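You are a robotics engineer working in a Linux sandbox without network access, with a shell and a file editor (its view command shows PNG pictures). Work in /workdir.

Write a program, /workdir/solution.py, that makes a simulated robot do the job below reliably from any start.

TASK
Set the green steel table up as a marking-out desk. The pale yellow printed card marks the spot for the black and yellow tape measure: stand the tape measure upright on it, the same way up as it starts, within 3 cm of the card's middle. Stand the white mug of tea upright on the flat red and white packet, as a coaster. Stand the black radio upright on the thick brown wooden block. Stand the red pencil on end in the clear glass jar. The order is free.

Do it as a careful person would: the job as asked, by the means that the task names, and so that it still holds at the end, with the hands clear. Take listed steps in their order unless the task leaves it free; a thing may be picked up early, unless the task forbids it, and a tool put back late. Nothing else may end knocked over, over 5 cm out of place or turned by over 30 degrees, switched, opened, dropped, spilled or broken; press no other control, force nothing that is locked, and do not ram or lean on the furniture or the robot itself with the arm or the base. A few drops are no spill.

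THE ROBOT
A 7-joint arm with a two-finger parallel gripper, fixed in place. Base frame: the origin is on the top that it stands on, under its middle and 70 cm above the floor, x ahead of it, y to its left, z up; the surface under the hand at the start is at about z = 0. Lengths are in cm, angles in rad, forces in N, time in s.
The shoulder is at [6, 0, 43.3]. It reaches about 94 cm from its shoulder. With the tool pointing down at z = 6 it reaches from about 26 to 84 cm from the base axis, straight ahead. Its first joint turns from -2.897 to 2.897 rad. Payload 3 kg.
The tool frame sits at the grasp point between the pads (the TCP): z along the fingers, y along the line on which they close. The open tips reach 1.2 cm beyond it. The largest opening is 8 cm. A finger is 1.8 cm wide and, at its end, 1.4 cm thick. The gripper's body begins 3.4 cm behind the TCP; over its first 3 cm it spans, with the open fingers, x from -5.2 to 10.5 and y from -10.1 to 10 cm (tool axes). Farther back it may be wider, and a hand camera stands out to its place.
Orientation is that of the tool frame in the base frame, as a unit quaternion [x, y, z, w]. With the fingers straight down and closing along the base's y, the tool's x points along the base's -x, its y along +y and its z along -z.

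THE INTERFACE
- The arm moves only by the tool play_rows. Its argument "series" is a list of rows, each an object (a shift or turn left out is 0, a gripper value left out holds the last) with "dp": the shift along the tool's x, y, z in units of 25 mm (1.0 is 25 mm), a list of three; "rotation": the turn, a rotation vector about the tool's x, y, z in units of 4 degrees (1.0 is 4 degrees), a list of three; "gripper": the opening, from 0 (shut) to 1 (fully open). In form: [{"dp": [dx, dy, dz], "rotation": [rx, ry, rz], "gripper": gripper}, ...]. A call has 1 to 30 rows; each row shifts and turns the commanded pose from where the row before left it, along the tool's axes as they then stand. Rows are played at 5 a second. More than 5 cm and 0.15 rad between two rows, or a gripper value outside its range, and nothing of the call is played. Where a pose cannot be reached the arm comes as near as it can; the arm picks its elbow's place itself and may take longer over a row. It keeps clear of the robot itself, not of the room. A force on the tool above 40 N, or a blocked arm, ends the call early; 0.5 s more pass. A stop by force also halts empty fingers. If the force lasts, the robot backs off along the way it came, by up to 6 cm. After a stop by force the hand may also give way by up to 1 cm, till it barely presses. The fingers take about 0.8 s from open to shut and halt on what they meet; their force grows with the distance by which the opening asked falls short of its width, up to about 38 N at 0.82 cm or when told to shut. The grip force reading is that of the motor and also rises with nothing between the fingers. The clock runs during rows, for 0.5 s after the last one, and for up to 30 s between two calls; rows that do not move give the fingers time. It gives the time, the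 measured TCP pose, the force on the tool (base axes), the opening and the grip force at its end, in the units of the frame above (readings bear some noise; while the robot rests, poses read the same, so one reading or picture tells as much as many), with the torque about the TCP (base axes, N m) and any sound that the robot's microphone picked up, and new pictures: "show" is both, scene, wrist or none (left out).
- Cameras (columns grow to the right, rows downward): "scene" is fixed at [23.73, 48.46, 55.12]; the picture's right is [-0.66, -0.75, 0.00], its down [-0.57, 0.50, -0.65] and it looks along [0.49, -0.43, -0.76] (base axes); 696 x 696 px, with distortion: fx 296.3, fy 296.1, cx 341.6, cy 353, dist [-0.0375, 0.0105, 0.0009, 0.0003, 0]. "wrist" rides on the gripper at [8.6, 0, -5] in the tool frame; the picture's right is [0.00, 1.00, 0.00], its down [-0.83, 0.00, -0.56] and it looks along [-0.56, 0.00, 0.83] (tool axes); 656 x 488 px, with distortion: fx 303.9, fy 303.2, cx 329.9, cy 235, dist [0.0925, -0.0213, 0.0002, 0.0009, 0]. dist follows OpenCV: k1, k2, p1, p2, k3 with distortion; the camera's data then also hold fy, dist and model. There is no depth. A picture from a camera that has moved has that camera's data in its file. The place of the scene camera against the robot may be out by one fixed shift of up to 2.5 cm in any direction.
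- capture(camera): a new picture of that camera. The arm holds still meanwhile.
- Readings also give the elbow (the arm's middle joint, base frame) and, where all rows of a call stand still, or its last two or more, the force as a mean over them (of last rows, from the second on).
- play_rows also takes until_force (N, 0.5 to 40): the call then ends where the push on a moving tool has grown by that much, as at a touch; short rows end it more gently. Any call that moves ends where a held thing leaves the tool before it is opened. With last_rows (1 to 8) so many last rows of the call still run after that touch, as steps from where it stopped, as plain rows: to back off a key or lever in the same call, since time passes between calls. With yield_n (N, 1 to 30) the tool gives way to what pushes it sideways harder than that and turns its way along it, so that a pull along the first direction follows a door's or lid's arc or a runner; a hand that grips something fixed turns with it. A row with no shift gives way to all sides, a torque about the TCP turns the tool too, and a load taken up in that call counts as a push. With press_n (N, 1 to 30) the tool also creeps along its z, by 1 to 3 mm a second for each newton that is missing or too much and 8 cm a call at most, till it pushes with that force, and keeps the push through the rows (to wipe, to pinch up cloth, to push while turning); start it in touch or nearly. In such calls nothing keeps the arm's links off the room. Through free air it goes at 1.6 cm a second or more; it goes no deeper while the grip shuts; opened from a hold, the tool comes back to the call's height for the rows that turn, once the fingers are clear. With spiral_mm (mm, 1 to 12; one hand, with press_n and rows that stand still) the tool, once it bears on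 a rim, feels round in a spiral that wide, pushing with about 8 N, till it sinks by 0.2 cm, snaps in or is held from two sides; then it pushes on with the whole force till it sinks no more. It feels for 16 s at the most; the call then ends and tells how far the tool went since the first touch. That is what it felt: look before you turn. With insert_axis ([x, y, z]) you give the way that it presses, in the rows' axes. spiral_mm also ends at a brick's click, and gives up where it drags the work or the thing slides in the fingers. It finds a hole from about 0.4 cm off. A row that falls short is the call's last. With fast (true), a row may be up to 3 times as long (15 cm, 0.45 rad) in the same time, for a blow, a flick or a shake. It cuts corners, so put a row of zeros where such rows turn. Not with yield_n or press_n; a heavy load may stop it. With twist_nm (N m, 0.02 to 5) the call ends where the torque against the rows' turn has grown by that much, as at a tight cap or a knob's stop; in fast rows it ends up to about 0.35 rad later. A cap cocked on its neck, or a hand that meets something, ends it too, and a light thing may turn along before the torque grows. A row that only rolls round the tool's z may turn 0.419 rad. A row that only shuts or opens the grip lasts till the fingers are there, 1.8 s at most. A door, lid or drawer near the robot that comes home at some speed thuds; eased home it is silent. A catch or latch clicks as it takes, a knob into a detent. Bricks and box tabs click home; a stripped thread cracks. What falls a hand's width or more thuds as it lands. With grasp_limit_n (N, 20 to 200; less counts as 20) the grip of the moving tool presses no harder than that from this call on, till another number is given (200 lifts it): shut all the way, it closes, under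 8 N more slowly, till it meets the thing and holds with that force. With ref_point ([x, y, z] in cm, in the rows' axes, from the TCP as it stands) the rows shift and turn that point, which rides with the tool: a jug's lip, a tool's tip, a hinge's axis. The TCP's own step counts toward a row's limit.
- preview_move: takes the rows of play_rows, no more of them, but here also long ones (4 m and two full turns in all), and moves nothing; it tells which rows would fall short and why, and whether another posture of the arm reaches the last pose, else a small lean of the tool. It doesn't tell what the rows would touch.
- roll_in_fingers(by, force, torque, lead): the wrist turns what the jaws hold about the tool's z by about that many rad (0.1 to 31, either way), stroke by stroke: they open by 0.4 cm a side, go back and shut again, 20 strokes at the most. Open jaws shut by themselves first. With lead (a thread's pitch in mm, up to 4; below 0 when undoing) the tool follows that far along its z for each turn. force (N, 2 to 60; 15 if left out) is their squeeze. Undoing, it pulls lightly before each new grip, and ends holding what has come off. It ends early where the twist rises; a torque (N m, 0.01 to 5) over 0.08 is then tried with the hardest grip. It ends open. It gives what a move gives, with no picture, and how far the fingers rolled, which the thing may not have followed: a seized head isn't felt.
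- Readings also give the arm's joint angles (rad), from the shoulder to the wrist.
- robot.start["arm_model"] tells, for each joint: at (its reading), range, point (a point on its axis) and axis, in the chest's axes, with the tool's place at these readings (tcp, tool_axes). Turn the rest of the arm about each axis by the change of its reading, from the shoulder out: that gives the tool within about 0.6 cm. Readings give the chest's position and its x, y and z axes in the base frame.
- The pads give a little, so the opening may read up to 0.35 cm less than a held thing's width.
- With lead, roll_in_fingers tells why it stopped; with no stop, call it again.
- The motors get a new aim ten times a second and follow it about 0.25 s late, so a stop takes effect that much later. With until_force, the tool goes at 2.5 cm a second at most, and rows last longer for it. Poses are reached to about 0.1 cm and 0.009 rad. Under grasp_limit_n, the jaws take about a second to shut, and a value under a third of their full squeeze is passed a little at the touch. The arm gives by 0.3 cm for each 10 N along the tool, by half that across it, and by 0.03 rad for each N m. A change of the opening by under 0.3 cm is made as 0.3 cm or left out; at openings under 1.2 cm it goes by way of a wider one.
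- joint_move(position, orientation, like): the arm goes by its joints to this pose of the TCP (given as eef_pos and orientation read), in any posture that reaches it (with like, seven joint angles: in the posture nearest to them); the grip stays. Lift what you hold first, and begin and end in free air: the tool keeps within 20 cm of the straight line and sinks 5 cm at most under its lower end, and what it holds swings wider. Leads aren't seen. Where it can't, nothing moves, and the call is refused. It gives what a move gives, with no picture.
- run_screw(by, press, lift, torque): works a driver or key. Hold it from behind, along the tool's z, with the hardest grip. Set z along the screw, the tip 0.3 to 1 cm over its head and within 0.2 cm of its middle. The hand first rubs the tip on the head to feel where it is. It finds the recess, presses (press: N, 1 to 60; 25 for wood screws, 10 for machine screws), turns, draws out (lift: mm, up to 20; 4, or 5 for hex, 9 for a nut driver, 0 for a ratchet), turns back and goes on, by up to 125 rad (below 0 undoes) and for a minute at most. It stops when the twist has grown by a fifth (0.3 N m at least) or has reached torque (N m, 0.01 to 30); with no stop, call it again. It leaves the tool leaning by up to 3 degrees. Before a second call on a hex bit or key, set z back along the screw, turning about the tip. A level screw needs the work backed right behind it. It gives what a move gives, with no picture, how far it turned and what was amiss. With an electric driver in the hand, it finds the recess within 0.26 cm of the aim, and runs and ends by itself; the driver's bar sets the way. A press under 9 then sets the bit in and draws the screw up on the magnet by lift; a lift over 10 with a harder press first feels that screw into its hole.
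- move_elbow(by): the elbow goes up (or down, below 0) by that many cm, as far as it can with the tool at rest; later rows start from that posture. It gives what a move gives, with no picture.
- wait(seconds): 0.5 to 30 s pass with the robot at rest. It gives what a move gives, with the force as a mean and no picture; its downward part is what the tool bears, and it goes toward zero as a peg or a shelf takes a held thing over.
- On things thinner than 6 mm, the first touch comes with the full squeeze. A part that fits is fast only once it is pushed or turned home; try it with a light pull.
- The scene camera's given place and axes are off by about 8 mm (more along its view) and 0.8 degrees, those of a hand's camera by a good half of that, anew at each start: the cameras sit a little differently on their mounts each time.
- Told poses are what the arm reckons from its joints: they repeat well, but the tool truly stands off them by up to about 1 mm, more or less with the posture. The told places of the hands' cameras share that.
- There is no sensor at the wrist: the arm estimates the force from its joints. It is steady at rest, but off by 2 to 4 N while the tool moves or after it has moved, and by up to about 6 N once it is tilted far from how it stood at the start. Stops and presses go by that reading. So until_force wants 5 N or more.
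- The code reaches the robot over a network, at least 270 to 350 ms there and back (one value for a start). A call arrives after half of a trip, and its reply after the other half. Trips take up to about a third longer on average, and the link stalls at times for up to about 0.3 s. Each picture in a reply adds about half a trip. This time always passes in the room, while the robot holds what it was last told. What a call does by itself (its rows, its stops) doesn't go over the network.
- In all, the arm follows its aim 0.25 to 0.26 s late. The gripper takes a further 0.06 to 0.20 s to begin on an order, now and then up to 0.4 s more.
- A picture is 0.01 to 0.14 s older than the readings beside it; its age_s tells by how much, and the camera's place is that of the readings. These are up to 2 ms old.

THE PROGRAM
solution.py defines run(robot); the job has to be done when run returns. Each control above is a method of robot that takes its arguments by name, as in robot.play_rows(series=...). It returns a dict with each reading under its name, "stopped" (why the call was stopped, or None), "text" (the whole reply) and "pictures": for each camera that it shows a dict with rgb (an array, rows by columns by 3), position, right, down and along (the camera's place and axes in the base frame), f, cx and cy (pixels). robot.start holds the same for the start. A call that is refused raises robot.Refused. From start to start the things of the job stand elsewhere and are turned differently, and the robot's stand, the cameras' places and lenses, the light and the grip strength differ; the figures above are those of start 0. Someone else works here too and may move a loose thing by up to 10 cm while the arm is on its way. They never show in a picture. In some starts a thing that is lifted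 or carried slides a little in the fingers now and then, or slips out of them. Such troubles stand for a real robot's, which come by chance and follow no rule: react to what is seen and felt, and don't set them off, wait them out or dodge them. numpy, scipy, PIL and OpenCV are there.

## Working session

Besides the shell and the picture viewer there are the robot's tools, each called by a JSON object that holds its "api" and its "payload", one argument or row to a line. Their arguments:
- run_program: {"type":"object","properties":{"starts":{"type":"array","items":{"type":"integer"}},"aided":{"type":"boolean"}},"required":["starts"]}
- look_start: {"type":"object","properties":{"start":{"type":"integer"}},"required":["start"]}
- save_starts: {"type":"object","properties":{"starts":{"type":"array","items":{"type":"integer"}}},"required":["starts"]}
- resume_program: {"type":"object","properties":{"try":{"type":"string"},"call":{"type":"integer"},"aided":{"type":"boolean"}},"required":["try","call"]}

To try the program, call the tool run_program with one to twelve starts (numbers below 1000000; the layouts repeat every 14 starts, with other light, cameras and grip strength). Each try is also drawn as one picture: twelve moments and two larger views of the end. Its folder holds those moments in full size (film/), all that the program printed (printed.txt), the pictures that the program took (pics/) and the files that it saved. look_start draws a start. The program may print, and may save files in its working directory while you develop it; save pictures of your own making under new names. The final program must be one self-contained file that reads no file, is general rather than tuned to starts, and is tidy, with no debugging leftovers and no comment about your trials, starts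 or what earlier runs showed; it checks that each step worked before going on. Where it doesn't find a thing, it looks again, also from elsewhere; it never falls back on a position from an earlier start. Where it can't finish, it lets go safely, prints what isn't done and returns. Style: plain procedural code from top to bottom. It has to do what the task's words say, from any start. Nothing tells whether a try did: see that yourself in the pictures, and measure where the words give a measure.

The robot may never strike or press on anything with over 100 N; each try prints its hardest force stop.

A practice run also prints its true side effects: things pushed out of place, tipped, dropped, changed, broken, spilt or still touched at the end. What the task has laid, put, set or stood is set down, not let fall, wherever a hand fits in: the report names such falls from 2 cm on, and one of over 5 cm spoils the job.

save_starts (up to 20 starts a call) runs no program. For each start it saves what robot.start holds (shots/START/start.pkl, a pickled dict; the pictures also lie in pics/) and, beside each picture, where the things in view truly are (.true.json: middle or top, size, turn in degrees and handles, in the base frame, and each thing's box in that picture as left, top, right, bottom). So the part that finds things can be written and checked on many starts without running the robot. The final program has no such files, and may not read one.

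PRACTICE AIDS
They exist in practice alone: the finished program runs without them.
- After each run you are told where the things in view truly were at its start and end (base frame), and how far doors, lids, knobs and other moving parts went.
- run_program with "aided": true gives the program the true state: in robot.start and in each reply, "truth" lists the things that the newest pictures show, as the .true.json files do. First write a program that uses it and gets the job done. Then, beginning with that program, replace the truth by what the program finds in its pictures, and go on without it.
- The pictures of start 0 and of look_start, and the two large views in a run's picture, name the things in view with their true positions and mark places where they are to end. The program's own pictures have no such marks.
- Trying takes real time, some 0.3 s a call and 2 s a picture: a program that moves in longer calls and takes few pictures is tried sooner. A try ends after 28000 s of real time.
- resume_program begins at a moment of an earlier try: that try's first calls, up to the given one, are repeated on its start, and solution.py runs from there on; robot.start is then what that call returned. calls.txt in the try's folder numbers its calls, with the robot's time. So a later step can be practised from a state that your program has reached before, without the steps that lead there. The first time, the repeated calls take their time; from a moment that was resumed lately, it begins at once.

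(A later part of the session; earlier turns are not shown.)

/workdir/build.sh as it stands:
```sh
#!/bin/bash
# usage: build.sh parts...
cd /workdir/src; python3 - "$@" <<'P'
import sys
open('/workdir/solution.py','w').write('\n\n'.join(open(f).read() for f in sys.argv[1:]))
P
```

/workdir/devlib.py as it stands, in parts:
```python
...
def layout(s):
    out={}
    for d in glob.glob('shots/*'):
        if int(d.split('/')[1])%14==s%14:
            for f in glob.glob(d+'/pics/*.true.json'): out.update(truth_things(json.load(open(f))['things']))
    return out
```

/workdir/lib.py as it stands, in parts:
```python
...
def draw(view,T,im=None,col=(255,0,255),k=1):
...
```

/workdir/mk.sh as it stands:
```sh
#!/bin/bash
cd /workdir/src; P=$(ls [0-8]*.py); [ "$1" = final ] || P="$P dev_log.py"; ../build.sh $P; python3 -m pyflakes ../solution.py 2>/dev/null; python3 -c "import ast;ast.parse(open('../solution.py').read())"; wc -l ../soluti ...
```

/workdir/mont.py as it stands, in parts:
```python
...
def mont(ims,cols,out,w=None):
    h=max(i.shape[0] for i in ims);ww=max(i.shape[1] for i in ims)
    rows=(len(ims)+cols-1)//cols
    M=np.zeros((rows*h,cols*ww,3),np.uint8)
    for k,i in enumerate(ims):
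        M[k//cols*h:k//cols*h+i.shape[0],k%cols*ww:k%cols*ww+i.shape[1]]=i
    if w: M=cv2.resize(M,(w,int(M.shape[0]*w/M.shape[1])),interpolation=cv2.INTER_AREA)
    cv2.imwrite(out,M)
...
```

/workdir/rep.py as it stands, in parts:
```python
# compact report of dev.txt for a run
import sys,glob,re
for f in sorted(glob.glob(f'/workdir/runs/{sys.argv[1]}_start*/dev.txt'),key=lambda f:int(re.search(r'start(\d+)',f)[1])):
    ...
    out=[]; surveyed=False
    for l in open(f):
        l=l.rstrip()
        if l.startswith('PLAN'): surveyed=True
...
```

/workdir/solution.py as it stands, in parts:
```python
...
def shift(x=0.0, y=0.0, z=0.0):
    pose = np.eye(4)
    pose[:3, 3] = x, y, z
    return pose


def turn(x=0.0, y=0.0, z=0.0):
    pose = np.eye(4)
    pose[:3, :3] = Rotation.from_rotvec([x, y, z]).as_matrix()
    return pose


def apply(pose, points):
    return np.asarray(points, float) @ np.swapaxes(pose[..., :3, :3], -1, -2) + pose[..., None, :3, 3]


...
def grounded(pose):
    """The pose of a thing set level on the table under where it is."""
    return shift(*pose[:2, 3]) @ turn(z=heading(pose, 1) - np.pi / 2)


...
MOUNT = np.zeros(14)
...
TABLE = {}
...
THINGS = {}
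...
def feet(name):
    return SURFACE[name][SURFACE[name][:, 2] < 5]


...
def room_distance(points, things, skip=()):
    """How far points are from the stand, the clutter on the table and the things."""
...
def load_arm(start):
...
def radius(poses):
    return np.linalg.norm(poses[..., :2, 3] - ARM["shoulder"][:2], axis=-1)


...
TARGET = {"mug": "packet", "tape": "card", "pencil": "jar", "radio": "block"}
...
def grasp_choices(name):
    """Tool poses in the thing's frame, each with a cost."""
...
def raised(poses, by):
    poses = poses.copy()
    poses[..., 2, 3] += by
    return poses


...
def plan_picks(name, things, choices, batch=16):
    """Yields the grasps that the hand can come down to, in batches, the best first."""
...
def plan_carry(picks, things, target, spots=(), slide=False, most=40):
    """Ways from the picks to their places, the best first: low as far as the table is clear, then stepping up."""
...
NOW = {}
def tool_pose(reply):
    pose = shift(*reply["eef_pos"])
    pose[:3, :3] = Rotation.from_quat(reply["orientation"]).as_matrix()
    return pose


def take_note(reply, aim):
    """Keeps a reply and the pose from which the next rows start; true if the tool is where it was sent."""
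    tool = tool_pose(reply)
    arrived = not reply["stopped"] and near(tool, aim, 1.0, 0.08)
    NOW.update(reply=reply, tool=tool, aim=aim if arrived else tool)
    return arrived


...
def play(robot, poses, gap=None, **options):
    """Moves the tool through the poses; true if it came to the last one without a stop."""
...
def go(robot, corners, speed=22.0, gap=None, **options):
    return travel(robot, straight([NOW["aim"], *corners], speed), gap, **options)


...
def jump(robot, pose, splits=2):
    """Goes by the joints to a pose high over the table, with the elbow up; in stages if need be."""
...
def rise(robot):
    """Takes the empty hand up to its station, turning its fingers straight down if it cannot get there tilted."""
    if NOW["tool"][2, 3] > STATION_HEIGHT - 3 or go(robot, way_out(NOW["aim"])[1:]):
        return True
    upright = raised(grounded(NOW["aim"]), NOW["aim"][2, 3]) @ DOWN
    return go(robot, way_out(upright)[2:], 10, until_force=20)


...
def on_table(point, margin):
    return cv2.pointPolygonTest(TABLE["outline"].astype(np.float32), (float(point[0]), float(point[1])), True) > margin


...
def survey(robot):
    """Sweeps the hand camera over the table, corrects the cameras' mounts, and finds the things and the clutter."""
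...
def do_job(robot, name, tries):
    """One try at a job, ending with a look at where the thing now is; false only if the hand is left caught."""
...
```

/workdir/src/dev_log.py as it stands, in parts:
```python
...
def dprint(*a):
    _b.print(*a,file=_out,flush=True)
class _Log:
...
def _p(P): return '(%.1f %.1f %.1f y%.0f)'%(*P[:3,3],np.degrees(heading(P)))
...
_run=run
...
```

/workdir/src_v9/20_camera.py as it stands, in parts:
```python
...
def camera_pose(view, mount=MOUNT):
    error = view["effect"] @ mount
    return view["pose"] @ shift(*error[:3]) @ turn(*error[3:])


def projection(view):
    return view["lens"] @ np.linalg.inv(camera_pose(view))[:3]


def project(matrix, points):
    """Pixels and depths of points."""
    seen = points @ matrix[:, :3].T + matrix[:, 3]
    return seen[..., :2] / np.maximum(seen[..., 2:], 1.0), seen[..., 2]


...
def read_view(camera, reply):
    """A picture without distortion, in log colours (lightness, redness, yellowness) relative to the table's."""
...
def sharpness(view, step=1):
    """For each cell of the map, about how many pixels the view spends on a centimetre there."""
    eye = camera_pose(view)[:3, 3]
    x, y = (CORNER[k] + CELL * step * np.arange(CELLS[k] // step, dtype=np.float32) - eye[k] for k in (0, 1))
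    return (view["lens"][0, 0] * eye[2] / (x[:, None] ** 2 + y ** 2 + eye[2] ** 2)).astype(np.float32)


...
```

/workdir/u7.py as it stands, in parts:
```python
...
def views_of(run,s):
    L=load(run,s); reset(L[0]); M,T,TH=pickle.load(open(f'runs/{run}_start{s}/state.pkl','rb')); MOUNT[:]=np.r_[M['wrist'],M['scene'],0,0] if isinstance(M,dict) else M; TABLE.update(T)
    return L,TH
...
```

View /workdir/runs/048_start327/film.png

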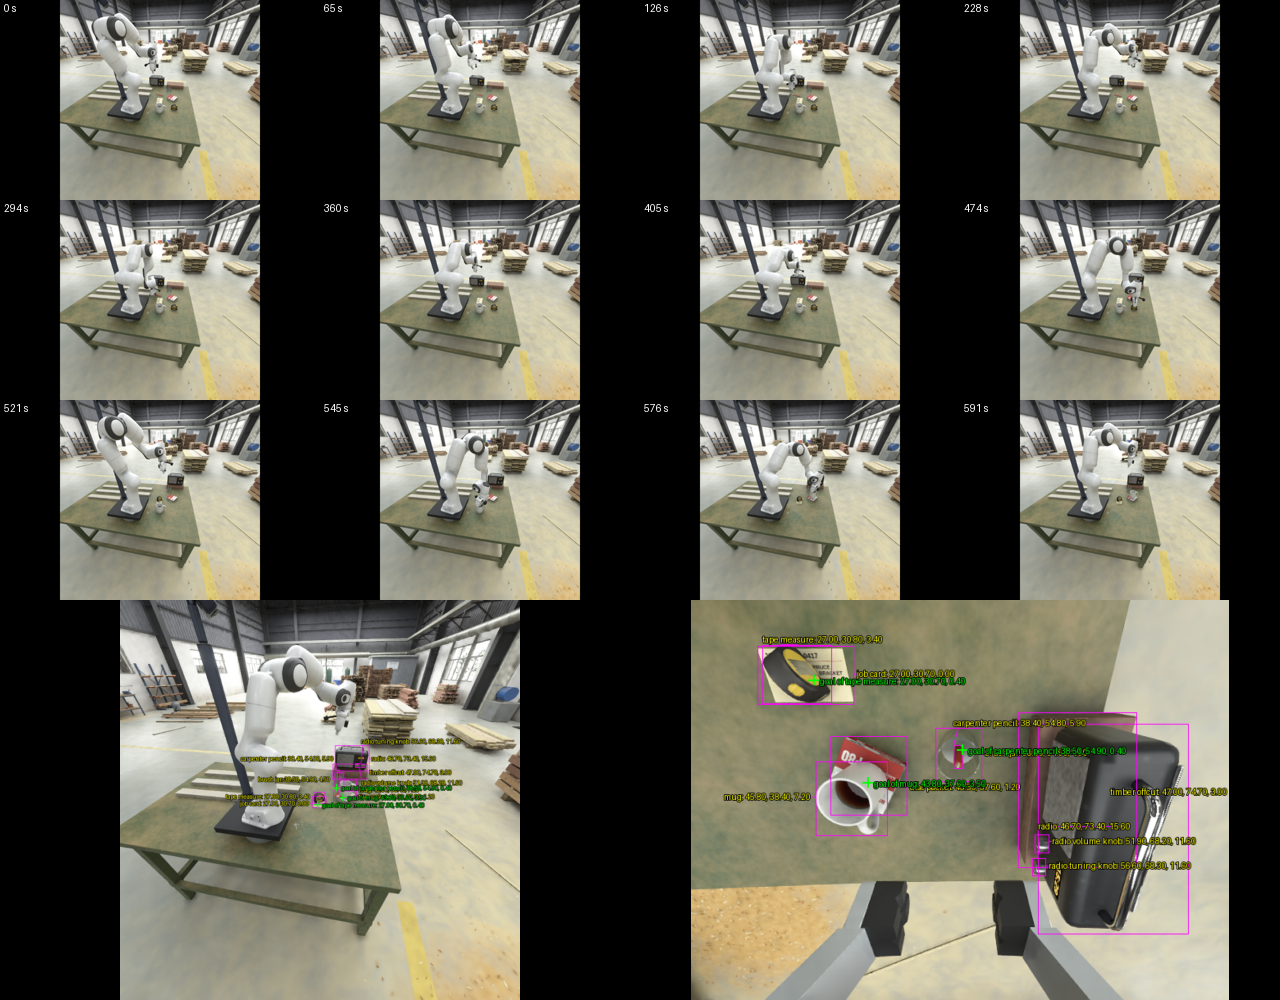

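```bash
cd /workdir && ./mk.sh
```

```text
1649 ../solution.py
```

{"api": "run_program", "payload": {
  "starts": [327]
}}

```text
start 327: the program ran to its end; ended at 577 s after 176 calls; force stops 0; side effects: none; picture: runs/049_start327/film.png
truly, at the start (base frame, cm): tape measure middle [47.2, 16.6, 3.3], turned 0.0 degrees; job card middle [27.0, 30.7, 0.0], turned 92.0 degrees; mug middle [31.8, 10.3, 4.8], turned 14.0 degrees; disc packet middle [43.8, 37.6, 1.3], turned -118.0 degrees; radio middle [15.0, 75.9, 9.6], turned 0.0 degrees; timber offcut middle [47.0, 74.7, 3.0], turned 0.0 degrees; carpenter pencil middle [25.6, 43.9, 0.4], turned 165.0 degrees; brush jar top [38.5, 54.9, 0.4], turned 178.0 degrees; brush jar middle [38.5, 54.9, 4.5], turned 178.0 degrees
truly, at the end (base frame, cm): tape measure middle [27.0, 30.7, 3.4], turned 31.0 degrees; job card middle [27.0, 30.7, 0.0], turned 91.0 degrees; mug middle [45.8, 38.3, 7.2], turned 16.0 degrees; disc packet middle [43.8, 37.6, 1.2], turned -118.0 degrees; radio middle [46.9, 74.0, 15.6], turned 0.0 degrees; timber offcut middle [47.0, 74.7, 3.0], turned 0.0 degrees; carpenter pencil middle [38.7, 54.9, 5.9], turned -45.0 degrees; brush jar top [38.5, 54.9, 0.4], turned 178.0 degrees; radio volume knob middle [52.2, 68.9, 11.6], turned to 0.0 degrees (shut 0.0, open 270.0); brush jar middle [38.5, 54.9, 4.5], turned 178.0 degrees; radio tuning knob middle [56.8, 68.9, 11.6], turned to 0.0 degrees (shut 0.0, open 270.0)
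truly, parts that move: radio volume knob turns from 0 (shut) to 270 (open) degrees: 0 at the start, 0 to 0 on the way, 0 at the end; radio tuning knob turns from 0 (shut) to 270 (open) degrees: 0 at the start, 0 to 0 on the way, 0 at the end
```

```bash
cd /workdir && python3 rep.py 049 | cut -c1-2500; ls runs/048_start327/pics | head -30
```

```text
327 : pencil->jar c3.4 {track(side) mug UNSURE q0.25 s1.00 (30.1 9.9 0.0 y15)} {track(side) jar UNSURE q0.06 s0.91 (38.4 55.1 0.0 y0)} {track(side) packet sure q0.47 s0.92 (44.1 39.5 0.0 y70)} nopick FAIL | {track(side) packet sure q0.82 s1.92 (43.7 37.5 0.0 y62)} {track jar UNSURE q0.41 s1.89 (38.4 55.1 0.0 y0)} {LOCATE jar False} pencil->jar c3.3 {track(side) jar UNSURE q0.03 s0.86 (38.8 55.1 0.0 y0)} {track(side) packet sure q0.49 s0.92 (44.1 39.7 0.0 y69)} nopick FAIL | {track(side) packet sure q0.82 s1.92 (43.7 37.5 0.0 y62)} {track jar UNSURE q0.44 s1.89 (38.8 55.1 0.0 y0)} {LOCATE jar False} pencil->jar c3.3 {track(side) packet sure q0.50 s0.92 (44.1 39.6 0.0 y69)} {track(side) jar UNSURE q0.08 s0.80 (38.7 55.0 0.0 y0)} nopick FAIL | {track(side) packet sure q0.82 s1.92 (43.7 37.5 0.0 y62)} pencil->jar c3.4 {track(side) jar UNSURE q0.02 s0.88 (38.2 54.8 0.0 y0)} {track(side) packet sure q0.46 s0.91 (44.0 39.5 0.0 y70)} nopick FAIL | {track(side) packet sure q0.81 s1.92 (43.7 37.5 0.0 y62)} pencil->jar c3.4 {track(side) jar UNSURE q0.01 s0.92 (38.2 54.9 0.0 y0)} {track(side) packet sure q0.56 s0.70 (44.2 40.3 0.0 y67)} dz0.13 {track(side) packet sure q0.42 s1.91 (43.7 37.5 0.0 y62)} OK | radio->block c6.1 dz0.10 OK | tape->card c0.5 dz0.02 {track(side) mug UNSURE q0.13 s0.92 (30.1 9.9 0.0 y15)} OK | mug->packet c3.6 dz0.20 OK |
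000_scene.json
000_scene.png
000_wrist.json
000_wrist.png
003_scene.json
003_scene.png
003_wrist.json
003_wrist.png
005_wrist.json
005_wrist.png
008_wrist.json
008_wrist.png
010_wrist.json
010_wrist.png
013_wrist.json
013_wrist.png
015_wrist.json
015_wrist.png
018_wrist.json
018_wrist.png
020_scene.json
020_scene.png
020_wrist.json
020_wrist.png
025_scene.json
025_scene.png
025_wrist.json
025_wrist.png
027_scene.json
027_scene.png
```

```bash
cd /workdir && for f in runs/0[2-4]*_start*/dev.txt; do s=$(echo $f | sed 's/.*start\([0-9]*\).*/\1/'); if [ $((s%14)) = 5 ]; then echo "$s $(grep MOUNT $f)"; fi; done; cat > u96.py <<'EOF'
from u7 import *
run,s=sys.argv[1],int(sys.argv[2])
L,TH=views_of(run,s); T=layout(s); o=[]
R=[r for r in L if r.get('pictures') and 'scene' in r['pictures']]
for r in (R[0],R[1],R[3]):
    v=read_view('scene',r); im=draw(v,T,k=5); px,_=project(projection(v),T['packet'][None,:3,3]); c=(px[0]*5).astype(int)
    o.append(im[c[1]-250:c[1]+250,c[0]-300:c[0]+250])
print(camera_pose(v)[:3,3], sharpness(v)[int((44+20)/.25),int((37+105)/.25)])
mont(o,3,'v/a.png')
EOF
OMP_NUM_THREADS=1 python3 u96.py 049 327
```

```text
159 MOUNT 12 [0.47, 0.12, 1.26, -0.04, -0.04, 0.49, -0.67, -0.67, -0.36, 0.38, -0.93, 0.84, -0.4, 1.95]
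173 MOUNT 10 [-0.41, 0.2, -0.31, -0.12, 0.12, 0.15, 2.16, 0.43, -1.31, 0.64, -0.17, 0.28, 0.38, 0.46]
187 MOUNT 10 [-0.31, 0.01, -0.43, 0.01, -0.26, -0.17, -0.58, -0.45, 0.8, -0.8, -0.26, -0.17, 0.61, 0.18]
201 MOUNT 11 [-0.67, -0.35, -1.73, 0.16, 0.09, 0.3, -0.65, -0.91, 0.33, 0.37, -0.54, 1.1, 0.71, 1.22]
201 MOUNT 11 [-0.66, -0.35, -1.75, 0.18, 0.09, 0.28, -0.65, -0.88, 0.29, 0.38, -0.55, 1.08, 0.95, 0.79]
215 MOUNT 12 [0.31, -0.15, 0.53, -0.16, 0.31, -0.03, 0.71, 0.12, -1.29, -0.22, 0.18, -0.38, 2.14, 0.98]
229 MOUNT 10 [-0.04, -0.47, -0.59, -0.29, -0.03, 0.23, 0.64, -1.2, 1.64, -0.23, -0.27, 0.67, -0.53, 1.55]
243 MOUNT 10 [0.01, 0.36, 0.31, 0.01, 0.04, -0.1, -1.73, -1.21, -1.48, -0.02, -0.1, -0.12, -1.41, -0.34]
257 MOUNT 10 [0.57, -0.01, 0.5, -0.56, -0.02, -0.12, -2.09, -0.75, -1.96, -0.37, 0.1, 0.14, 0.25, -0.18]
271 MOUNT 12 [-0.07, -0.3, -0.12, -0.45, 0.11, -0.56, 1.91, -0.5, -0.84, 0.12, 0.36, -0.59, 0.68, -0.52]
285 MOUNT 10 [0.22, 0.07, -0.45, -0.14, -0.38, -0.36, 0.11, 0.4, -0.45, -0.37, -0.05, -0.71, -0.14, 1.18]
299 MOUNT 11 [0.15, -0.14, -0.12, -0.28, -0.48, 0.22, -0.6, 0.97, -2.16, -0.74, -0.23, 0.43, -2.19, 3.17]
285 MOUNT 10 [0.23, 0.05, -0.46, -0.14, -0.37, -0.45, 0.16, 0.35, -0.43, -0.37, -0.07, -0.78, 0.48, 1.0]
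313 MOUNT 12 [-0.43, 0.65, -0.3, -0.06, 0.08, -0.95, 0.78, 0.5, -0.81, 0.75, 0.57, -0.56, 0.7, -0.57]
327 MOUNT 12 [0.44, 0.04, 0.55, -0.2, 0.13, 0.11, 2.25, 0.94, -1.08, -0.93, -0.7, -0.05, -1.86, -2.91]
[ 41.99 -63.24  71.59] 1.4103842
```

View /workdir/v/a.png

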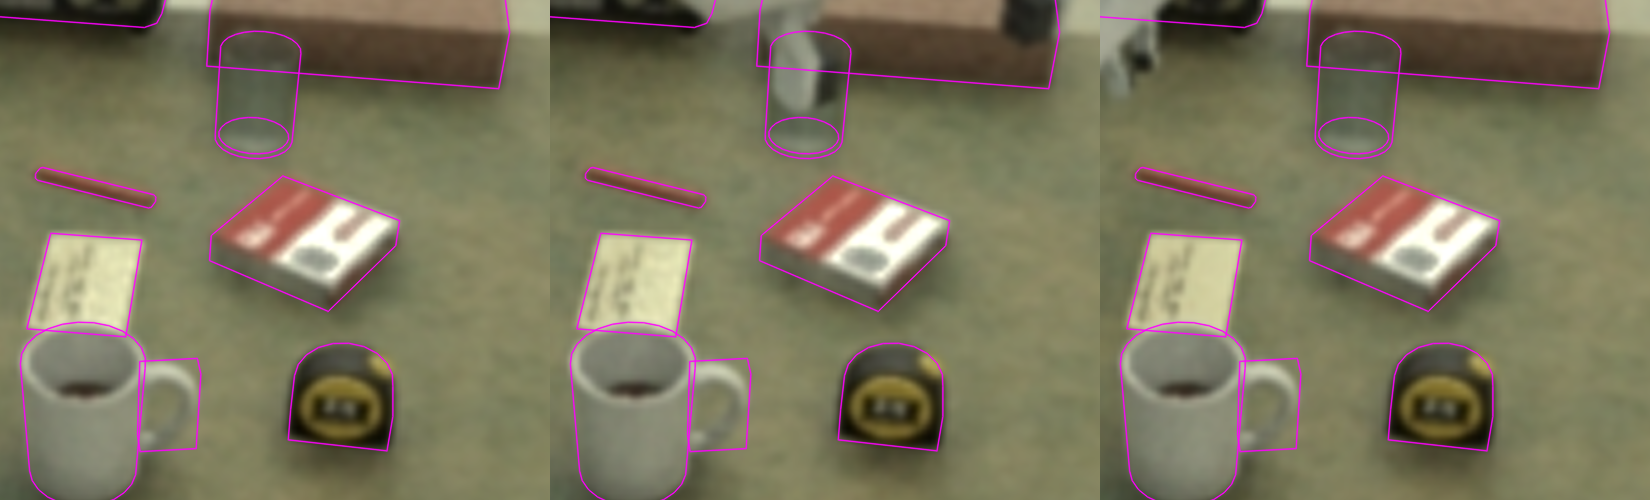

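```bash
cd /workdir/src && cat > x_shuffle.py <<'EOF'
def _shuffle(L):
    global plan_job,plan_detour
    load_arm(L.start); take_note(L.start, tool_pose(L.start)); home=NOW['tool'].copy(); survey(L)
    rng=np.random.default_rng(int(_time.time()*1000)%10**9); keep=plan_job,plan_detour
    def random_plans(name,things):
        picks=next(filter(None,plan_picks(name,things,grasp_choices(name),8)),[])
        for k in range(4):
            spots=[]; tight=rng.random()<.6
            for j in range(3000):
                P=shift(*rng.normal(0,7 if name=='radio' else 13,2))@grounded(things[name])@turn(z=rng.uniform(-2,2) if name!='tape' else rng.normal(0,.4))
                if not on_table(P[:3,3],13 if name=='radio' else 7) or not 28<radius(P)<86: continue
                room=room_distance(apply(P,feet(name)),things,(name,)).min()
                if room>1.3 and (room<4.5 or not tight): spots.append((P,rng.uniform(0,30)))
                if len(spots)>=4: break
            plans=plan_carry(picks,things,None,spots,False,30) if spots else []
            if plans: return plans
        return []
    plan_job,plan_detour=random_plans,lambda *a:[]
    for name in rng.permutation(list(TARGET)):
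        if str(name) in THINGS and not do_job(L,str(name),9): break
    plan_job,plan_detour=keep
    rise(L); jump(L,raised(home,40-home[2,3])); go(L,[home],gap=8.0); play(L,[NOW['aim']],show='both')
    dprint('SHUFFLED',*['%s%s'%(n,_p(P)) for n,P in THINGS.items() if n in TARGET])
    L.start=dict(L.start,**NOW['reply']); _pk.dump(dict(THINGS),open('shuffled.pkl','wb'))
    L.log[:]=[('start',{},dict(L.start))]
def run(robot):
    L=_Log(robot)
    try: _shuffle(L); _run(L)
    except Exception: dprint(_tb.format_exc()); raise
    finally: _pk.dump(L.log,open('log.pkl','wb')); _pk.dump((MOUNT,TABLE,THINGS),open('state.pkl','wb'))
EOF
cat > ../mks.sh <<'EOF'
#!/bin/bash
cd /workdir/src; ../build.sh $(ls [0-8]*.py) dev_log.py x_shuffle.py; python3 -c "import ast;ast.parse(open('../solution.py').read())"
EOF
chmod +x ../mks.sh; ../mks.sh; cd ..; python3 - <<'EOF'
t=open('rep.py').read()
t=t.replace("    for l in open(f):\n","    text=open(f).read()\n    if 'SHUFFLED' in text and not os.environ.get('ALL'): text=text[text.index('SHUFFLED'):]\n    for l in text.rstrip().split('\\n'):\n").replace("import sys,","import os,sys,")
open('rep.py','w').write(t)
EOF
cat data.py
```

```text
import pickle,cv2,numpy as np,glob
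def load(run,s):
    L=pickle.load(open(glob.glob(f'/workdir/runs/{run}_start{s}/log.pkl')[0],'rb'))
    out=[]
    for e in L:
        r=e[2] if isinstance(e,tuple) else e
        for p in (r.get('pictures') or {}).values():
            if 'png' in p: p['rgb']=cv2.imdecode(p.pop('png'),1)
        out.append(r)
    return out
```

{"api": "run_program", "payload": {
  "starts": [336,337,338,339,340,341,342]
}}

```text
start 336: the program ran to its end; ended at 594 s after 212 calls; force stops 1, the hardest at 40 N; side effects: none; picture: runs/050_start336/film.png
truly, at the start (base frame, cm): tape measure middle [36.1, -13.2, 3.3], turned -45.0 degrees; job card middle [38.6, 11.3, 0.0], turned -102.0 degrees; mug middle [46.8, -5.3, 4.8], turned 98.0 degrees; disc packet middle [57.6, 7.4, 1.3], turned 50.0 degrees; radio middle [64.3, 43.2, 9.6], turned -45.0 degrees; timber offcut middle [86.1, 19.7, 3.0], turned -45.0 degrees; carpenter pencil middle [49.1, 18.6, 0.4], turned 153.0 degrees; brush jar top [66.4, 16.5, 0.4], turned 6.0 degrees; brush jar middle [66.4, 16.5, 4.5], turned 6.0 degrees
truly, at the end (base frame, cm): tape measure middle [38.6, 11.3, 3.4], turned 19.0 degrees; job card middle [38.6, 11.3, 0.0], turned -102.0 degrees; mug middle [55.7, 7.4, 7.2], turned -173.0 degrees; disc packet middle [57.6, 7.4, 1.2], turned 50.0 degrees; radio middle [86.7, 19.9, 15.6], turned -47.0 degrees; timber offcut middle [86.1, 19.7, 3.0], turned -45.0 degrees; carpenter pencil middle [66.6, 16.4, 5.9], turned -74.0 degrees; brush jar top [66.4, 16.5, 0.4], turned 6.0 degrees; radio volume knob middle [86.6, 12.6, 11.6], turned to 0.0 degrees (shut 0.0, open 270.0); brush jar middle [66.4, 16.5, 4.5], turned 6.0 degrees; radio tuning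 knob middle [89.8, 9.2, 11.6], turned to 0.0 degrees (shut 0.0, open 270.0)
truly, parts that move: radio volume knob turns from 0 (shut) to 270 (open) degrees: 0 at the start, 0 to 0 on the way, 0 at the end; radio tuning knob turns from 0 (shut) to 270 (open) degrees: 0 at the start, 0 to 0 on the way, 0 at the end

start 337: the program ran to its end; ended at 582 s after 229 calls; force stops 1, the hardest at 40 N; side effects: none; picture: runs/050_start337/film.png
truly, at the start (base frame, cm): tape measure middle [32.1, -64.9, 3.3], turned 0.0 degrees; job card middle [51.3, -39.7, 0.0], turned 2.0 degrees; mug middle [62.7, -58.4, 4.8], turned 34.0 degrees; disc packet middle [44.7, -27.4, 1.3], turned 177.0 degrees; radio middle [36.6, 10.7, 9.6], turned -65.0 degrees; timber offcut middle [62.8, -3.1, 3.0], turned 81.0 degrees; carpenter pencil middle [25.8, -28.3, 0.4], turned -14.0 degrees; brush jar top [35.0, -13.2, 0.4], turned 62.0 degrees; brush jar middle [35.0, -13.2, 4.5], turned 62.0 degrees; radio tuning knob middle [36.0, -0.4, 5.6], turned to 0.0 degrees (shut 0.0, open 270.0); radio volume knob middle [34.1, 3.8, 5.6], turned to 0.0 degrees (shut 0.0, open 270.0)
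truly, at the end (base frame, cm): tape measure middle [51.3, -39.7, 3.4], turned 17.0 degrees; job card middle [51.3, -39.7, 0.0], turned 2.0 degrees; mug middle [43.9, -25.7, 7.2], turned 105.0 degrees; disc packet middle [44.7, -27.4, 1.2], turned 177.0 degrees; radio middle [63.6, -3.2, 15.6], turned -100.0 degrees; timber offcut middle [62.8, -3.1, 3.0], turned 81.0 degrees; carpenter pencil middle [35.1, -12.4, 5.5], turned 84.0 degrees; brush jar top [35.0, -13.2, 0.4], turned 61.0 degrees; radio tuning knob middle [56.8, -12.0, 11.6], turned to 0.0 degrees (shut 0.0, open 270.0); radio volume knob middle [57.6, -7.4, 11.6], turned to 0.0 degrees (shut 0.0, open 270.0); brush jar middle [35.0, -13.2, 4.5], turned 61.0 degrees
truly, parts that move: radio tuning knob turns from 0 (shut) to 270 (open) degrees: 0 at the start, 0 to 0 on the way, 0 at the end; radio volume knob turns from 0 (shut) to 270 (open) degrees: 0 at the start, 0 to 0 on the way, 0 at the end

start 338: the program ran to its end; ended at 546 s after 211 calls; force stops 1, the hardest at 40 N; side effects: none; picture: runs/050_start338/film.png
truly, at the start (base frame, cm): tape measure middle [90.4, -3.7, 3.3], turned 45.0 degrees; job card middle [74.0, 11.5, 0.0], turned -9.0 degrees; mug middle [86.6, 2.8, 4.8], turned -139.0 degrees; disc packet middle [79.8, 30.5, 1.3], turned 150.0 degrees; radio middle [25.2, 28.0, 9.6], turned 123.0 degrees; timber offcut middle [48.1, 60.2, 3.0], turned 96.0 degrees; carpenter pencil middle [62.7, 34.3, 0.4], turned 88.0 degrees; brush jar top [64.7, 45.9, 0.4], turned -133.0 degrees; long timber middle [28.2, -19.9, 1.3], turned 46.0 degrees
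truly, at the end (base frame, cm): tape measure middle [74.1, 11.4, 3.4], turned 110.0 degrees; job card middle [74.0, 11.5, 0.0], turned -9.0 degrees; mug middle [79.5, 28.6, 7.2], turned -91.0 degrees; disc packet middle [79.8, 30.5, 1.2], turned 150.0 degrees; radio middle [48.9, 60.2, 15.6], turned -87.0 degrees; timber offcut middle [48.1, 60.2, 3.0], turned 96.0 degrees; carpenter pencil middle [64.4, 46.0, 5.9], turned 135.0 degrees; brush jar top [64.7, 45.9, 0.4], turned -133.0 degrees; radio tuning knob middle [44.3, 50.1, 11.6], turned to 0.0 degrees (shut 0.0, open 270.0); radio volume knob middle [44.0, 54.8, 11.6], turned to 0.0 degrees (shut 0.0, open 270.0); brush jar middle [64.7, 45.9, 4.5], turned -133.0 degrees
truly, parts that move: radio tuning knob turns from 0 (shut) to 270 (open) degrees: 0 at the start, 0 to 0 on the way, 0 at the end; radio volume knob turns from 0 (shut) to 270 (open) degrees: 0 at the start, 0 to 0 on the way, 0 at the end

start 339: the program ran to its end; ended at 616 s after 241 calls; force stops 0; side effects: none; picture: runs/050_start339/film.png
truly, at the start (base frame, cm): tape measure middle [84.1, -10.9, 3.3], turned 45.0 degrees; job card middle [67.3, 8.3, 0.0], turned 53.0 degrees; mug middle [86.2, 9.4, 4.8], turned -49.0 degrees; disc packet middle [72.3, 30.9, 1.3], turned -155.0 degrees; radio middle [22.7, 23.7, 9.6], turned -98.0 degrees; timber offcut middle [39.5, 57.8, 3.0], turned -14.0 degrees; carpenter pencil middle [55.2, 17.5, 0.4], turned 92.0 degrees; brush jar top [55.6, 35.3, 0.4], turned -29.0 degrees; brush jar middle [55.6, 35.3, 4.5], turned -29.0 degrees
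truly, at the end (base frame, cm): tape measure middle [67.5, 8.5, 3.4], turned 67.0 degrees; job card middle [67.3, 8.3, 0.0], turned 53.0 degrees; mug middle [73.5, 31.8, 7.2], turned 37.0 degrees; disc packet middle [72.3, 30.9, 1.2], turned -155.0 degrees; radio middle [39.6, 57.8, 15.6], turned -15.0 degrees; timber offcut middle [39.5, 57.8, 3.0], turned -14.0 degrees; carpenter pencil middle [56.6, 34.5, 5.8], turned -37.0 degrees; brush jar top [55.6, 35.4, 0.4], turned -29.0 degrees; radio tuning knob middle [47.9, 50.4, 11.6], turned to 0.0 degrees (shut 0.0, open 270.0); brush jar middle [55.6, 35.4, 4.5], turned -29.0 degrees; radio volume knob middle [43.3, 51.6, 11.6], turned to 0.0 degrees (shut 0.0, open 270.0)
truly, parts that move: radio volume knob turns from 0 (shut) to 270 (open) degrees: 0 at the start, 0 to 0 on the way, 0 at the end; radio tuning knob turns from 0 (shut) to 270 (open) degrees: 0 at the start, 0 to 0 on the way, 0 at the end

start 340: the program ran to its end; ended at 572 s after 229 calls; force stops 1, the hardest at 40 N; side effects: none; picture: runs/050_start340/film.png
truly, at the start (base frame, cm): tape measure middle [54.4, -58.4, 3.3], turned 0.0 degrees; job card middle [47.7, -41.0, 0.0], turned -91.0 degrees; mug middle [75.3, -59.6, 4.8], turned 124.0 degrees; disc packet middle [62.5, -38.2, 1.3], turned -86.0 degrees; radio middle [41.9, 12.1, 9.6], turned -174.0 degrees; timber offcut middle [74.1, -5.2, 3.0], turned 105.0 degrees; carpenter pencil middle [39.2, -19.7, 0.4], turned 80.0 degrees; brush jar top [57.6, -15.2, 0.4], turned 83.0 degrees
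truly, at the end (base frame, cm): tape measure middle [47.8, -41.0, 3.4], turned -31.0 degrees; job card middle [47.7, -41.0, 0.0], turned -91.0 degrees; mug middle [60.9, -37.3, 7.2], turned 139.0 degrees; disc packet middle [62.5, -38.2, 1.2], turned -86.0 degrees; radio middle [73.6, -5.4, 15.6], turned 104.0 degrees; timber offcut middle [74.1, -5.2, 3.0], turned 105.0 degrees; carpenter pencil middle [57.5, -15.0, 5.9], turned 126.0 degrees; brush jar top [57.6, -15.2, 0.4], turned 83.0 degrees; brush jar middle [57.6, -15.2, 4.5], turned 83.0 degrees; radio tuning knob middle [76.2, 5.5, 11.6], turned to 159.9 degrees (shut 0.0, open 270.0)
truly, parts that move: radio volume knob turns from 0 (shut) to 270 (open) degrees: 0 at the start, 0 to 0 on the way, 0 at the end; radio tuning knob turns from 0 (shut) to 270 (open) degrees: 159.9 at the start, 159.9 to 159.9 on the way, 159.9 at the end

start 341: the program ran to its end; ended at 566 s after 221 calls; force stops 1, the hardest at 40 N; side effects: none; picture: runs/050_start341/film.png
truly, at the start (base frame, cm): tape measure middle [47.2, 16.6, 3.3], turned 0.0 degrees; job card middle [27.0, 30.7, 0.0], turned 92.0 degrees; mug middle [31.8, 10.3, 4.8], turned 14.0 degrees; disc packet middle [43.8, 37.6, 1.3], turned -118.0 degrees; radio middle [15.0, 75.9, 9.6], turned 0.0 degrees; timber offcut middle [47.0, 74.7, 3.0], turned 0.0 degrees; carpenter pencil middle [25.6, 43.9, 0.4], turned 165.0 degrees; brush jar top [38.5, 54.9, 0.4], turned 178.0 degrees; brush jar middle [38.5, 54.9, 4.5], turned 178.0 degrees
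truly, at the end (base frame, cm): tape measure middle [26.9, 30.8, 3.4], turned 61.0 degrees; job card middle [27.0, 30.7, 0.0], turned 91.0 degrees; mug middle [45.3, 36.9, 7.2], turned -27.0 degrees; disc packet middle [43.8, 37.6, 1.2], turned -118.0 degrees; radio middle [48.2, 72.1, 15.6], turned 177.0 degrees; timber offcut middle [47.0, 74.7, 3.0], turned 0.0 degrees; carpenter pencil middle [39.7, 55.5, 5.9], turned 23.0 degrees; brush jar top [38.5, 54.9, 0.4], turned 178.0 degrees; brush jar middle [38.5, 54.9, 4.5], turned 178.0 degrees
truly, parts that move: radio volume knob turns from 0 (shut) to 270 (open) degrees: 0 at the start, 0 to 0 on the way, 0 at the end; radio tuning knob turns from 0 (shut) to 270 (open) degrees: 0 at the start, 0 to 0 on the way, 0 at the end

start 342: the program ran to its end; ended at 594 s after 239 calls; force stops 2, the hardest at 40 N; side effects: none; picture: runs/050_start342/film.png
truly, at the start (base frame, cm): tape measure middle [76.3, -8.0, 3.3], turned 45.0 degrees; job card middle [72.9, 15.9, 0.0], turned 43.0 degrees; mug middle [90.6, 11.7, 4.8], turned 172.0 degrees; disc packet middle [81.4, 31.9, 1.3], turned 45.0 degrees; radio middle [30.1, 32.9, 9.6], turned -41.0 degrees; timber offcut middle [42.7, 55.9, 3.0], turned -19.0 degrees; carpenter pencil middle [63.1, 25.7, 0.4], turned 168.0 degrees; long timber middle [38.0, -32.7, 1.3], turned 46.0 degrees; long timber middle [26.7, -21.4, 1.3], turned 46.0 degrees
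truly, at the end (base frame, cm): tape measure middle [73.0, 15.9, 3.4], turned 73.0 degrees; job card middle [72.9, 15.9, 0.0], turned 43.0 degrees; mug middle [80.3, 30.4, 7.2], turned -135.0 degrees; disc packet middle [81.4, 31.9, 1.2], turned 45.0 degrees; radio middle [42.7, 55.7, 15.6], turned 163.0 degrees; timber offcut middle [42.7, 55.9, 3.0], turned -19.0 degrees; carpenter pencil middle [61.4, 38.9, 5.9], turned -110.0 degrees; brush jar top [61.3, 39.2, 0.4], turned -66.0 degrees; brush jar middle [61.3, 39.2, 4.5], turned -66.0 degrees; radio volume knob middle [39.3, 62.1, 11.6], turned to 0.0 degrees (shut 0.0, open 270.0)
truly, parts that move: radio tuning knob turns from 0 (shut) to 270 (open) degrees: 0 at the start, 0 to 0 on the way, 0 at the end; radio volume knob turns from 0 (shut) to 270 (open) degrees: 0 at the start, 0 to 0 on the way, 0 at the end
```

```bash
cd /workdir; python3 rep.py 050 | cut -c1-1100; cat runs/050_start*/printed.txt; grep -h -B4 'passed its limit' runs/050_start*/dev.txt | cut -c1-150
```

```text
336 : SHUFFLED radio(59.7 30.8 0.0 y58) mug(49.8 -10.3 0.0 y169) tape(41.5 -25.2 0.0 y109) pencil(49.2 18.6 0.0 y153) radio->block c4.2 dz-0.40 OK | pencil->jar c3.7 dz-0.20 OK | mug->packet c1.8 dz0.15 OK | tape->card c1.0 dz-0.02 OK |
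337 : SHUFFLED radio(42.8 10.1 0.0 y76) mug(65.6 -53.3 0.0 y91) tape(18.8 -58.9 0.0 y159) pencil(22.0 -25.4 0.0 y-33) pencil->jar c4.2 SWUNG ax[-0.39  0.   -0.92] NOCARRY dz10.47 ANEW jar len1 dz0.39 OK | tape->card c0.5 dz0.07 OK | mug->packet c1.8 dz0.37 OK | radio->block c1.0 dz-0.31 [#221 play_ 3  t563 [63.08, -2.95, 22.7] F [1.7, 3.1, 0.9] gap 2.9 stopped in row 1: the force on the tool passed its limit at 40 N (the readings are from after the stop) stops so far: 1, the] OK |
338 : SHUFFLED radio(29.1 32.6 0.0 y-139) mug(85.6 6.2 0.0 y-103) tape(90.4 -3.7 0.0 y39) pencil(53.8 29.1 0.0 y-167) radio->block c1.3 dz-0.20 {track(side) jar sure q0.69 s0.88 (66.2 45.8 0.0 y0)} OK | pencil->jar c3.4 NOCARRY dz0.91 ANEW jar len6 dz-0.11 OK | mug->packet c2.9 {track(side) tape sure q0.84 s1.00 (90.4 -3.7 0.0 y47)} dz0.17 OK | tape->card c9.0 {track card UNSURE q0.43 s0.67 (74.0 11.5 0.0 y171)} dz0.00 OK |
339 : SHUFFLED radio(30.1 35.0 0.0 y143) mug(84.2 -9.4 0.0 y-0) tape(81.2 0.4 0.0 y61) pencil(58.3 18.5 0.0 y137) radio->block c0.6 dz-0.26 OK | pencil->jar c3.4 dz0.09 OK | tape->card c2.1 dz-0.03 OK | mug->packet c1.9 dz0.17 OK |
340 : SHUFFLED radio(45.4 9.6 0.0 y-67) mug(76.4 -61.2 0.0 y123) tape(53.3 -55.2 0.0 y150) pencil(38.8 -7.6 0.0 y-33) radio->block c0.8 dz-0.28 OK | pencil->jar c4.3 dz0.09 OK | tape->card c0.5 dz0.00 OK | PLAN NONE of 0 mug->None c7.0 dz-0.01 FAIL | mug->packet c4.2 dz0.18 OK |
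341 : SHUFFLED radio(17.0 62.0 0.0 y-74) mug(41.8 25.5 0.0 y-46) tape(43.6 5.8 0.0 y163) pencil(33.0 48.2 0.0 y165) radio->block c6.8 dz0.14 OK | pencil->jar c3.6 NOCARRY dz10.58 ANEW jar len1 dz0.08 OK | mug->packet c1.8 dz0.13 OK | tape->card c0.9 dz0.00 OK |
342 : SHUFFLED radio(35.4 34.2 0.0 y30) mug(90.2 12.7 0.0 y-157) tape(75.0 -23.2 0.0 y48) pencil(60.3 20.2 0.0 y74) pencil->jar c3.6 dz0.13 OK | mug->packet c4.7 dz0.16 OK | radio->block c1.1 dz-0.26 [#197 play_ 3  t504 [42.8, 55.8, 22.74] F [-1.4, 0.6, 1.0] gap 2.92 stopped in row 1: the force on the tool passed its limit at 40 N (the readings are from after the stop) stops so far: 2, th] OK | tape->card c0.4 dz-0.01 OK |
   #32 play_ 26  t78 [59.44, 30.85, 16.71] F [-0.3, -0.2, 0.5] gap 0.0 q [0.8, 0.6, -0.3, 1.9, 0.3, 0.6, -0.6] stopped in row 15: the force on the too
   #33 play_ 1 both t79 [59.44, 30.85, 16.71] F [-0.2, -0.1, 0.3] gap 0.0 q [0.8, 0.6, -0.3, 1.9, 0.3, 0.6, -0.6]
CARRY radio->None True dz -0.29
   #34 play_ 2  t80 [59.46, 30.83, 16.71] F [-0.7, 1.9, 2.3] gap 0.0 q [0.8, 0.6, -0.3, 1.9, 0.3, 0.6, -0.6]
   #35 play_ 3  t82 [59.54, 30.72, 16.73] F [-0.3, -0.4, 1.4] gap 3.61 q [0.8, 0.6, -0.3, 1.9, 0.3, 0.6, -0.6] stopped in row 1: the force on the tool
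--
   #219 play_ 1 both t560 [63.07, -2.94, 22.69] F [-1.2, 2.6, 2.4] gap 0.0 q [0.0, 0.4, -0.1, 2.1, 0.0, 0.6, -1.5]
  track block sure q1.00 s0.61 (63.0 -3.0 0.0 y81)
CARRY radio->block True dz -0.31
   #220 play_ 2  t562 [63.08, -2.94, 22.68] F [-2.1, 2.3, 4.8] gap 0.0 q [0.0, 0.4, -0.1, 2.1, 0.0, 0.6, -1.5]
   #221 play_ 3  t563 [63.08, -2.95, 22.7] F [1.7, 3.1, 0.9] gap 2.9 q [0.0, 0.4, -0.1, 2.1, 0.0, 0.6, -1.5] stopped in row 1: the force on the tool p
--
   #54 play_ 26  t129 [29.08, 32.76, 16.75] F [0.0, 0.6, 1.5] gap 0.0 q [0.8, 0.2, 0.1, 2.7, -0.1, 0.2, -2.8] stopped in row 14: the force on the tool
   #55 play_ 1 both t130 [29.08, 32.76, 16.75] F [0.1, 0.8, 1.5] gap 0.0 q [0.8, 0.2, 0.1, 2.7, -0.1, 0.2, -2.8]
CARRY radio->None True dz -0.25
   #56 play_ 2  t131 [29.08, 32.77, 16.75] F [-0.6, -0.3, 4.3] gap 0.0 q [0.8, 0.2, 0.1, 2.7, -0.1, 0.2, -2.8]
   #57 play_ 3  t133 [29.08, 32.78, 16.78] F [0.5, 0.4, 0.4] gap 2.91 q [0.8, 0.2, 0.1, 2.7, -0.1, 0.2, -2.8] stopped in row 1: the force on the tool 
--
   #77 play_ 1 both t178 [45.86, 9.76, 16.72] F [-0.8, -0.3, 0.7] gap 0.0 q [0.4, 0.2, -0.1, 2.7, 0.1, 0.3, 1.3]
  track(side) pencil UNSURE q0.19 s0.62 (38.8 -7.6 0.0 y-33)
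CARRY radio->None True dz -0.28
   #78 play_ 2  t180 [45.86, 9.76, 16.72] F [-1.8, -0.4, 3.8] gap 0.0 q [0.4, 0.2, -0.1, 2.7, 0.1, 0.3, 1.3]
   #79 play_ 3  t182 [45.91, 9.77, 16.72] F [-0.2, -0.5, 0.3] gap 2.51 q [0.4, 0.2, -0.1, 2.7, 0.1, 0.3, 1.3] stopped in row 1: the force on the tool 
--
   #79 play_ 26  t184 [16.68, 62.07, 16.76] F [-0.8, 1.3, 2.0] gap 0.0 q [1.6, 0.6, -0.2, 1.9, 0.2, 0.6, -0.6] stopped in row 15: the force on the too
   #80 play_ 1 both t185 [16.57, 62.06, 16.79] F [-0.4, 1.6, 2.1] gap 0.0 q [1.6, 0.6, -0.2, 1.9, 0.2, 0.6, -0.6]
CARRY radio->None True dz -0.21
   #81 play_ 2  t187 [16.61, 62.07, 16.78] F [0.2, 1.3, 4.1] gap 0.0 q [1.6, 0.6, -0.2, 1.9, 0.2, 0.6, -0.6]
   #82 play_ 3  t188 [16.77, 62.01, 16.93] F [3.4, 0.0, 6.0] gap 1.96 q [1.6, 0.6, -0.2, 1.9, 0.2, 0.6, -0.6] stopped in row 1: the force on the tool 
--
   #97 play_ 26  t227 [35.05, 34.41, 16.74] F [-1.5, -1.1, -1.8] gap 0.0 q [1.1, 0.3, -0.2, 2.5, 0.2, 0.3, 0.2] stopped in row 14: the force on the to
   #98 play_ 1 both t228 [35.05, 34.4, 16.74] F [-1.2, -1.1, -2.1] gap 0.0 q [1.1, 0.3, -0.2, 2.5, 0.2, 0.3, 0.2]
CARRY radio->None True dz -0.26
   #99 play_ 2  t229 [35.05, 34.4, 16.74] F [-2.0, -2.1, 0.9] gap 0.0 q [1.1, 0.3, -0.2, 2.5, 0.2, 0.3, 0.2]
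   #100 play_ 3  t231 [34.97, 34.66, 16.87] F [-4.8, 1.8, 3.5] gap 2.56 q [1.1, 0.3, -0.2, 2.5, 0.2, 0.3, 0.2] stopped in row 1: the force on the tool
--
   #195 play_ 1 both t501 [42.78, 55.89, 22.74] F [-0.3, 0.0, 0.6] gap 0.0 q [1.0, 0.6, -0.0, 1.7, 0.0, 0.8, -1.8] stops so far: 1, the hardest at 40 
  track block sure q0.91 s0.50 (42.8 55.8 0.0 y161)
CARRY radio->block True dz -0.26
   #196 play_ 2  t502 [42.78, 55.85, 22.74] F [0.0, 1.7, 2.8] gap 0.0 q [1.0, 0.6, -0.0, 1.7, 0.0, 0.8, -1.8] stops so far: 1, the hardest at 40 N
   #197 play_ 3  t504 [42.8, 55.8, 22.74] F [-1.4, 0.6, 1.0] gap 2.92 q [1.0, 0.6, -0.0, 1.7, 0.0, 0.8, -1.8] stopped in row 1: the force on the tool 
```

```bash
cd /workdir/src && cat x_rel.py; cat > x_rel2.py <<'EOF'
def run(robot):
    take_note(robot.start, tool_pose(robot.start)); base=NOW['aim'].copy()
    print('start',robot.start['eef_pos'],robot.start['contact_force'])
    for k in list(range(1,12))+list(range(10,-1,-1)):
        play(robot,[raised(base,.05*k)]*3); r=NOW['reply']; print('%.2f'%(.05*k),r['eef_pos'],r['contact_force'],r['finger_gap'])
    for g in np.arange(1.3,3.8,.3):
        play(robot,[base]*2,g); r=NOW['reply']; print('gap %.1f'%g,r['eef_pos'],r['contact_force'],r['finger_gap'],r['stopped'])
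EOF
../build.sh $(ls [0-8]*.py) x_rel2.py
```

```text
def run(robot):
    load_arm(robot.start)
    take_note(robot.start, tool_pose(robot.start))
    if NOW['reply']['finger_gap']>3:
        f=feel_down; globals()['feel_down']=lambda r,d,n: None if n==11 else f(r,d,n)
    else: feel_down(robot,3.3,7)
    let_go(robot,'radio'); rise(robot)
```

{"api": "resume_program", "payload": {
  "try": "050_start338",
  "call": 56
}}

```text
start 338: the program ran to its end; ended at 176 s after 31 calls; force stops 1, the hardest at 40 N; side effects: radio is still touched; picture: runs/051_start338/film.png
truly, at the start (base frame, cm): tape measure middle [90.4, -3.7, 3.3], turned 45.0 degrees; job card middle [74.0, 11.5, 0.0], turned -9.0 degrees; mug middle [86.6, 2.8, 4.8], turned -139.0 degrees; disc packet middle [79.8, 30.5, 1.3], turned 150.0 degrees; radio middle [25.2, 28.0, 9.6], turned 123.0 degrees; timber offcut middle [48.1, 60.2, 3.0], turned 96.0 degrees; carpenter pencil middle [62.7, 34.3, 0.4], turned 88.0 degrees; brush jar top [64.7, 45.9, 0.4], turned -133.0 degrees; long timber middle [28.2, -19.9, 1.3], turned 46.0 degrees
truly, at the end (base frame, cm): disc packet middle [79.8, 30.5, 1.3], turned 150.0 degrees; radio middle [29.2, 32.6, 9.6], turned -139.0 degrees; timber offcut middle [48.1, 60.2, 3.0], turned 96.0 degrees; carpenter pencil middle [62.7, 34.3, 0.4], turned 88.0 degrees; brush jar top [64.7, 45.9, 0.4], turned -133.0 degrees; radio volume knob middle [21.9, 33.0, 5.6], turned to 0.0 degrees (shut 0.0, open 270.0); radio tuning knob middle [18.3, 29.9, 5.6], turned to 0.0 degrees (shut 0.0, open 270.0); brush jar middle [64.7, 45.9, 4.5], turned -133.0 degrees
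truly, parts that move: radio tuning knob turns from 0 (shut) to 270 (open) degrees: 0 at the start, 0 to 0 on the way, 0 at the end; radio volume knob turns from 0 (shut) to 270 (open) degrees: 0 at the start, 0 to 0 on the way, 0 at the end
start [29.09, 32.78, 16.76] [-0.6, -0.3, 4.3]
0.05 [29.09, 32.78, 16.76] [-0.4, 0.0, 4.3] 0.0
0.10 [29.09, 32.78, 16.76] [-0.5, -0.4, 4.2] 0.0
0.15 [29.09, 32.78, 16.76] [-0.2, 0.4, 1.5] 0.0
0.20 [29.09, 32.78, 16.76] [0.0, 0.5, 1.3] 0.0
0.25 [29.08, 32.78, 16.86] [0.9, -0.6, 0.3] 0.0
0.30 [29.08, 32.78, 16.86] [1.2, -0.6, 0.1] 0.0
0.35 [29.06, 32.78, 16.96] [1.1, -0.3, -0.3] 0.0
0.40 [29.06, 32.78, 16.96] [1.1, -0.2, -0.3] 0.0
0.45 [29.07, 32.76, 17.07] [1.1, 0.3, -0.9] 0.0
0.50 [29.06, 32.75, 17.14] [0.6, 0.6, -2.0] 0.0
0.55 [29.06, 32.75, 17.14] [0.3, 0.3, -2.0] 0.0
0.50 [29.06, 32.75, 17.14] [0.5, 0.7, -1.8] 0.0
0.45 [29.06, 32.77, 17.04] [0.5, 0.5, -0.3] 0.0
0.40 [29.06, 32.77, 17.04] [0.4, 0.4, -0.3] 0.0
0.35 [29.08, 32.79, 16.95] [0.6, -0.9, -1.0] 0.0
0.30 [29.08, 32.78, 16.95] [0.6, -1.0, -1.3] 0.0
0.25 [29.09, 32.77, 16.84] [0.8, -0.2, -0.8] 0.0
0.20 [29.09, 32.76, 16.84] [0.9, -0.5, -0.8] 0.0
0.15 [29.08, 32.79, 16.77] [1.5, 0.1, -0.1] 0.0
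0.10 [29.08, 32.79, 16.77] [1.4, 0.1, 0.2] 0.0
0.05 [29.07, 32.76, 16.77] [1.2, -0.4, 2.8] 0.0
0.00 [29.07, 32.76, 16.77] [1.3, -0.2, 2.8] 0.0
gap 1.3 [29.03, 32.75, 16.8] [0.7, 0.1, 0.8] 0.62 stopped in row 1: the force on the tool passed its limit at 40 N (the readings are from after the stop); the commanded pose is now the measured one
gap 1.6 [29.05, 32.76, 16.77] [1.2, 1.2, -0.5] 1.61 None
gap 1.9 [29.05, 32.76, 16.77] [1.1, 0.9, -0.5] 1.89 None
gap 2.2 [29.05, 32.76, 16.77] [1.2, 1.0, -0.6] 2.2 None
gap 2.5 [29.05, 32.75, 16.77] [1.1, 1.0, -0.6] 2.51 None
gap 2.8 [29.05, 32.76, 16.77] [1.1, 0.8, -0.6] 2.79 None
gap 3.1 [29.05, 32.76, 16.77] [1.3, 0.8, -0.6] 3.1 None
gap 3.4 [29.05, 32.76, 16.77] [1.1, 0.9, -0.6] 3.41 None
gap 3.7 [29.05, 32.76, 16.77] [1.3, 1.2, -0.5] 3.69 None
```

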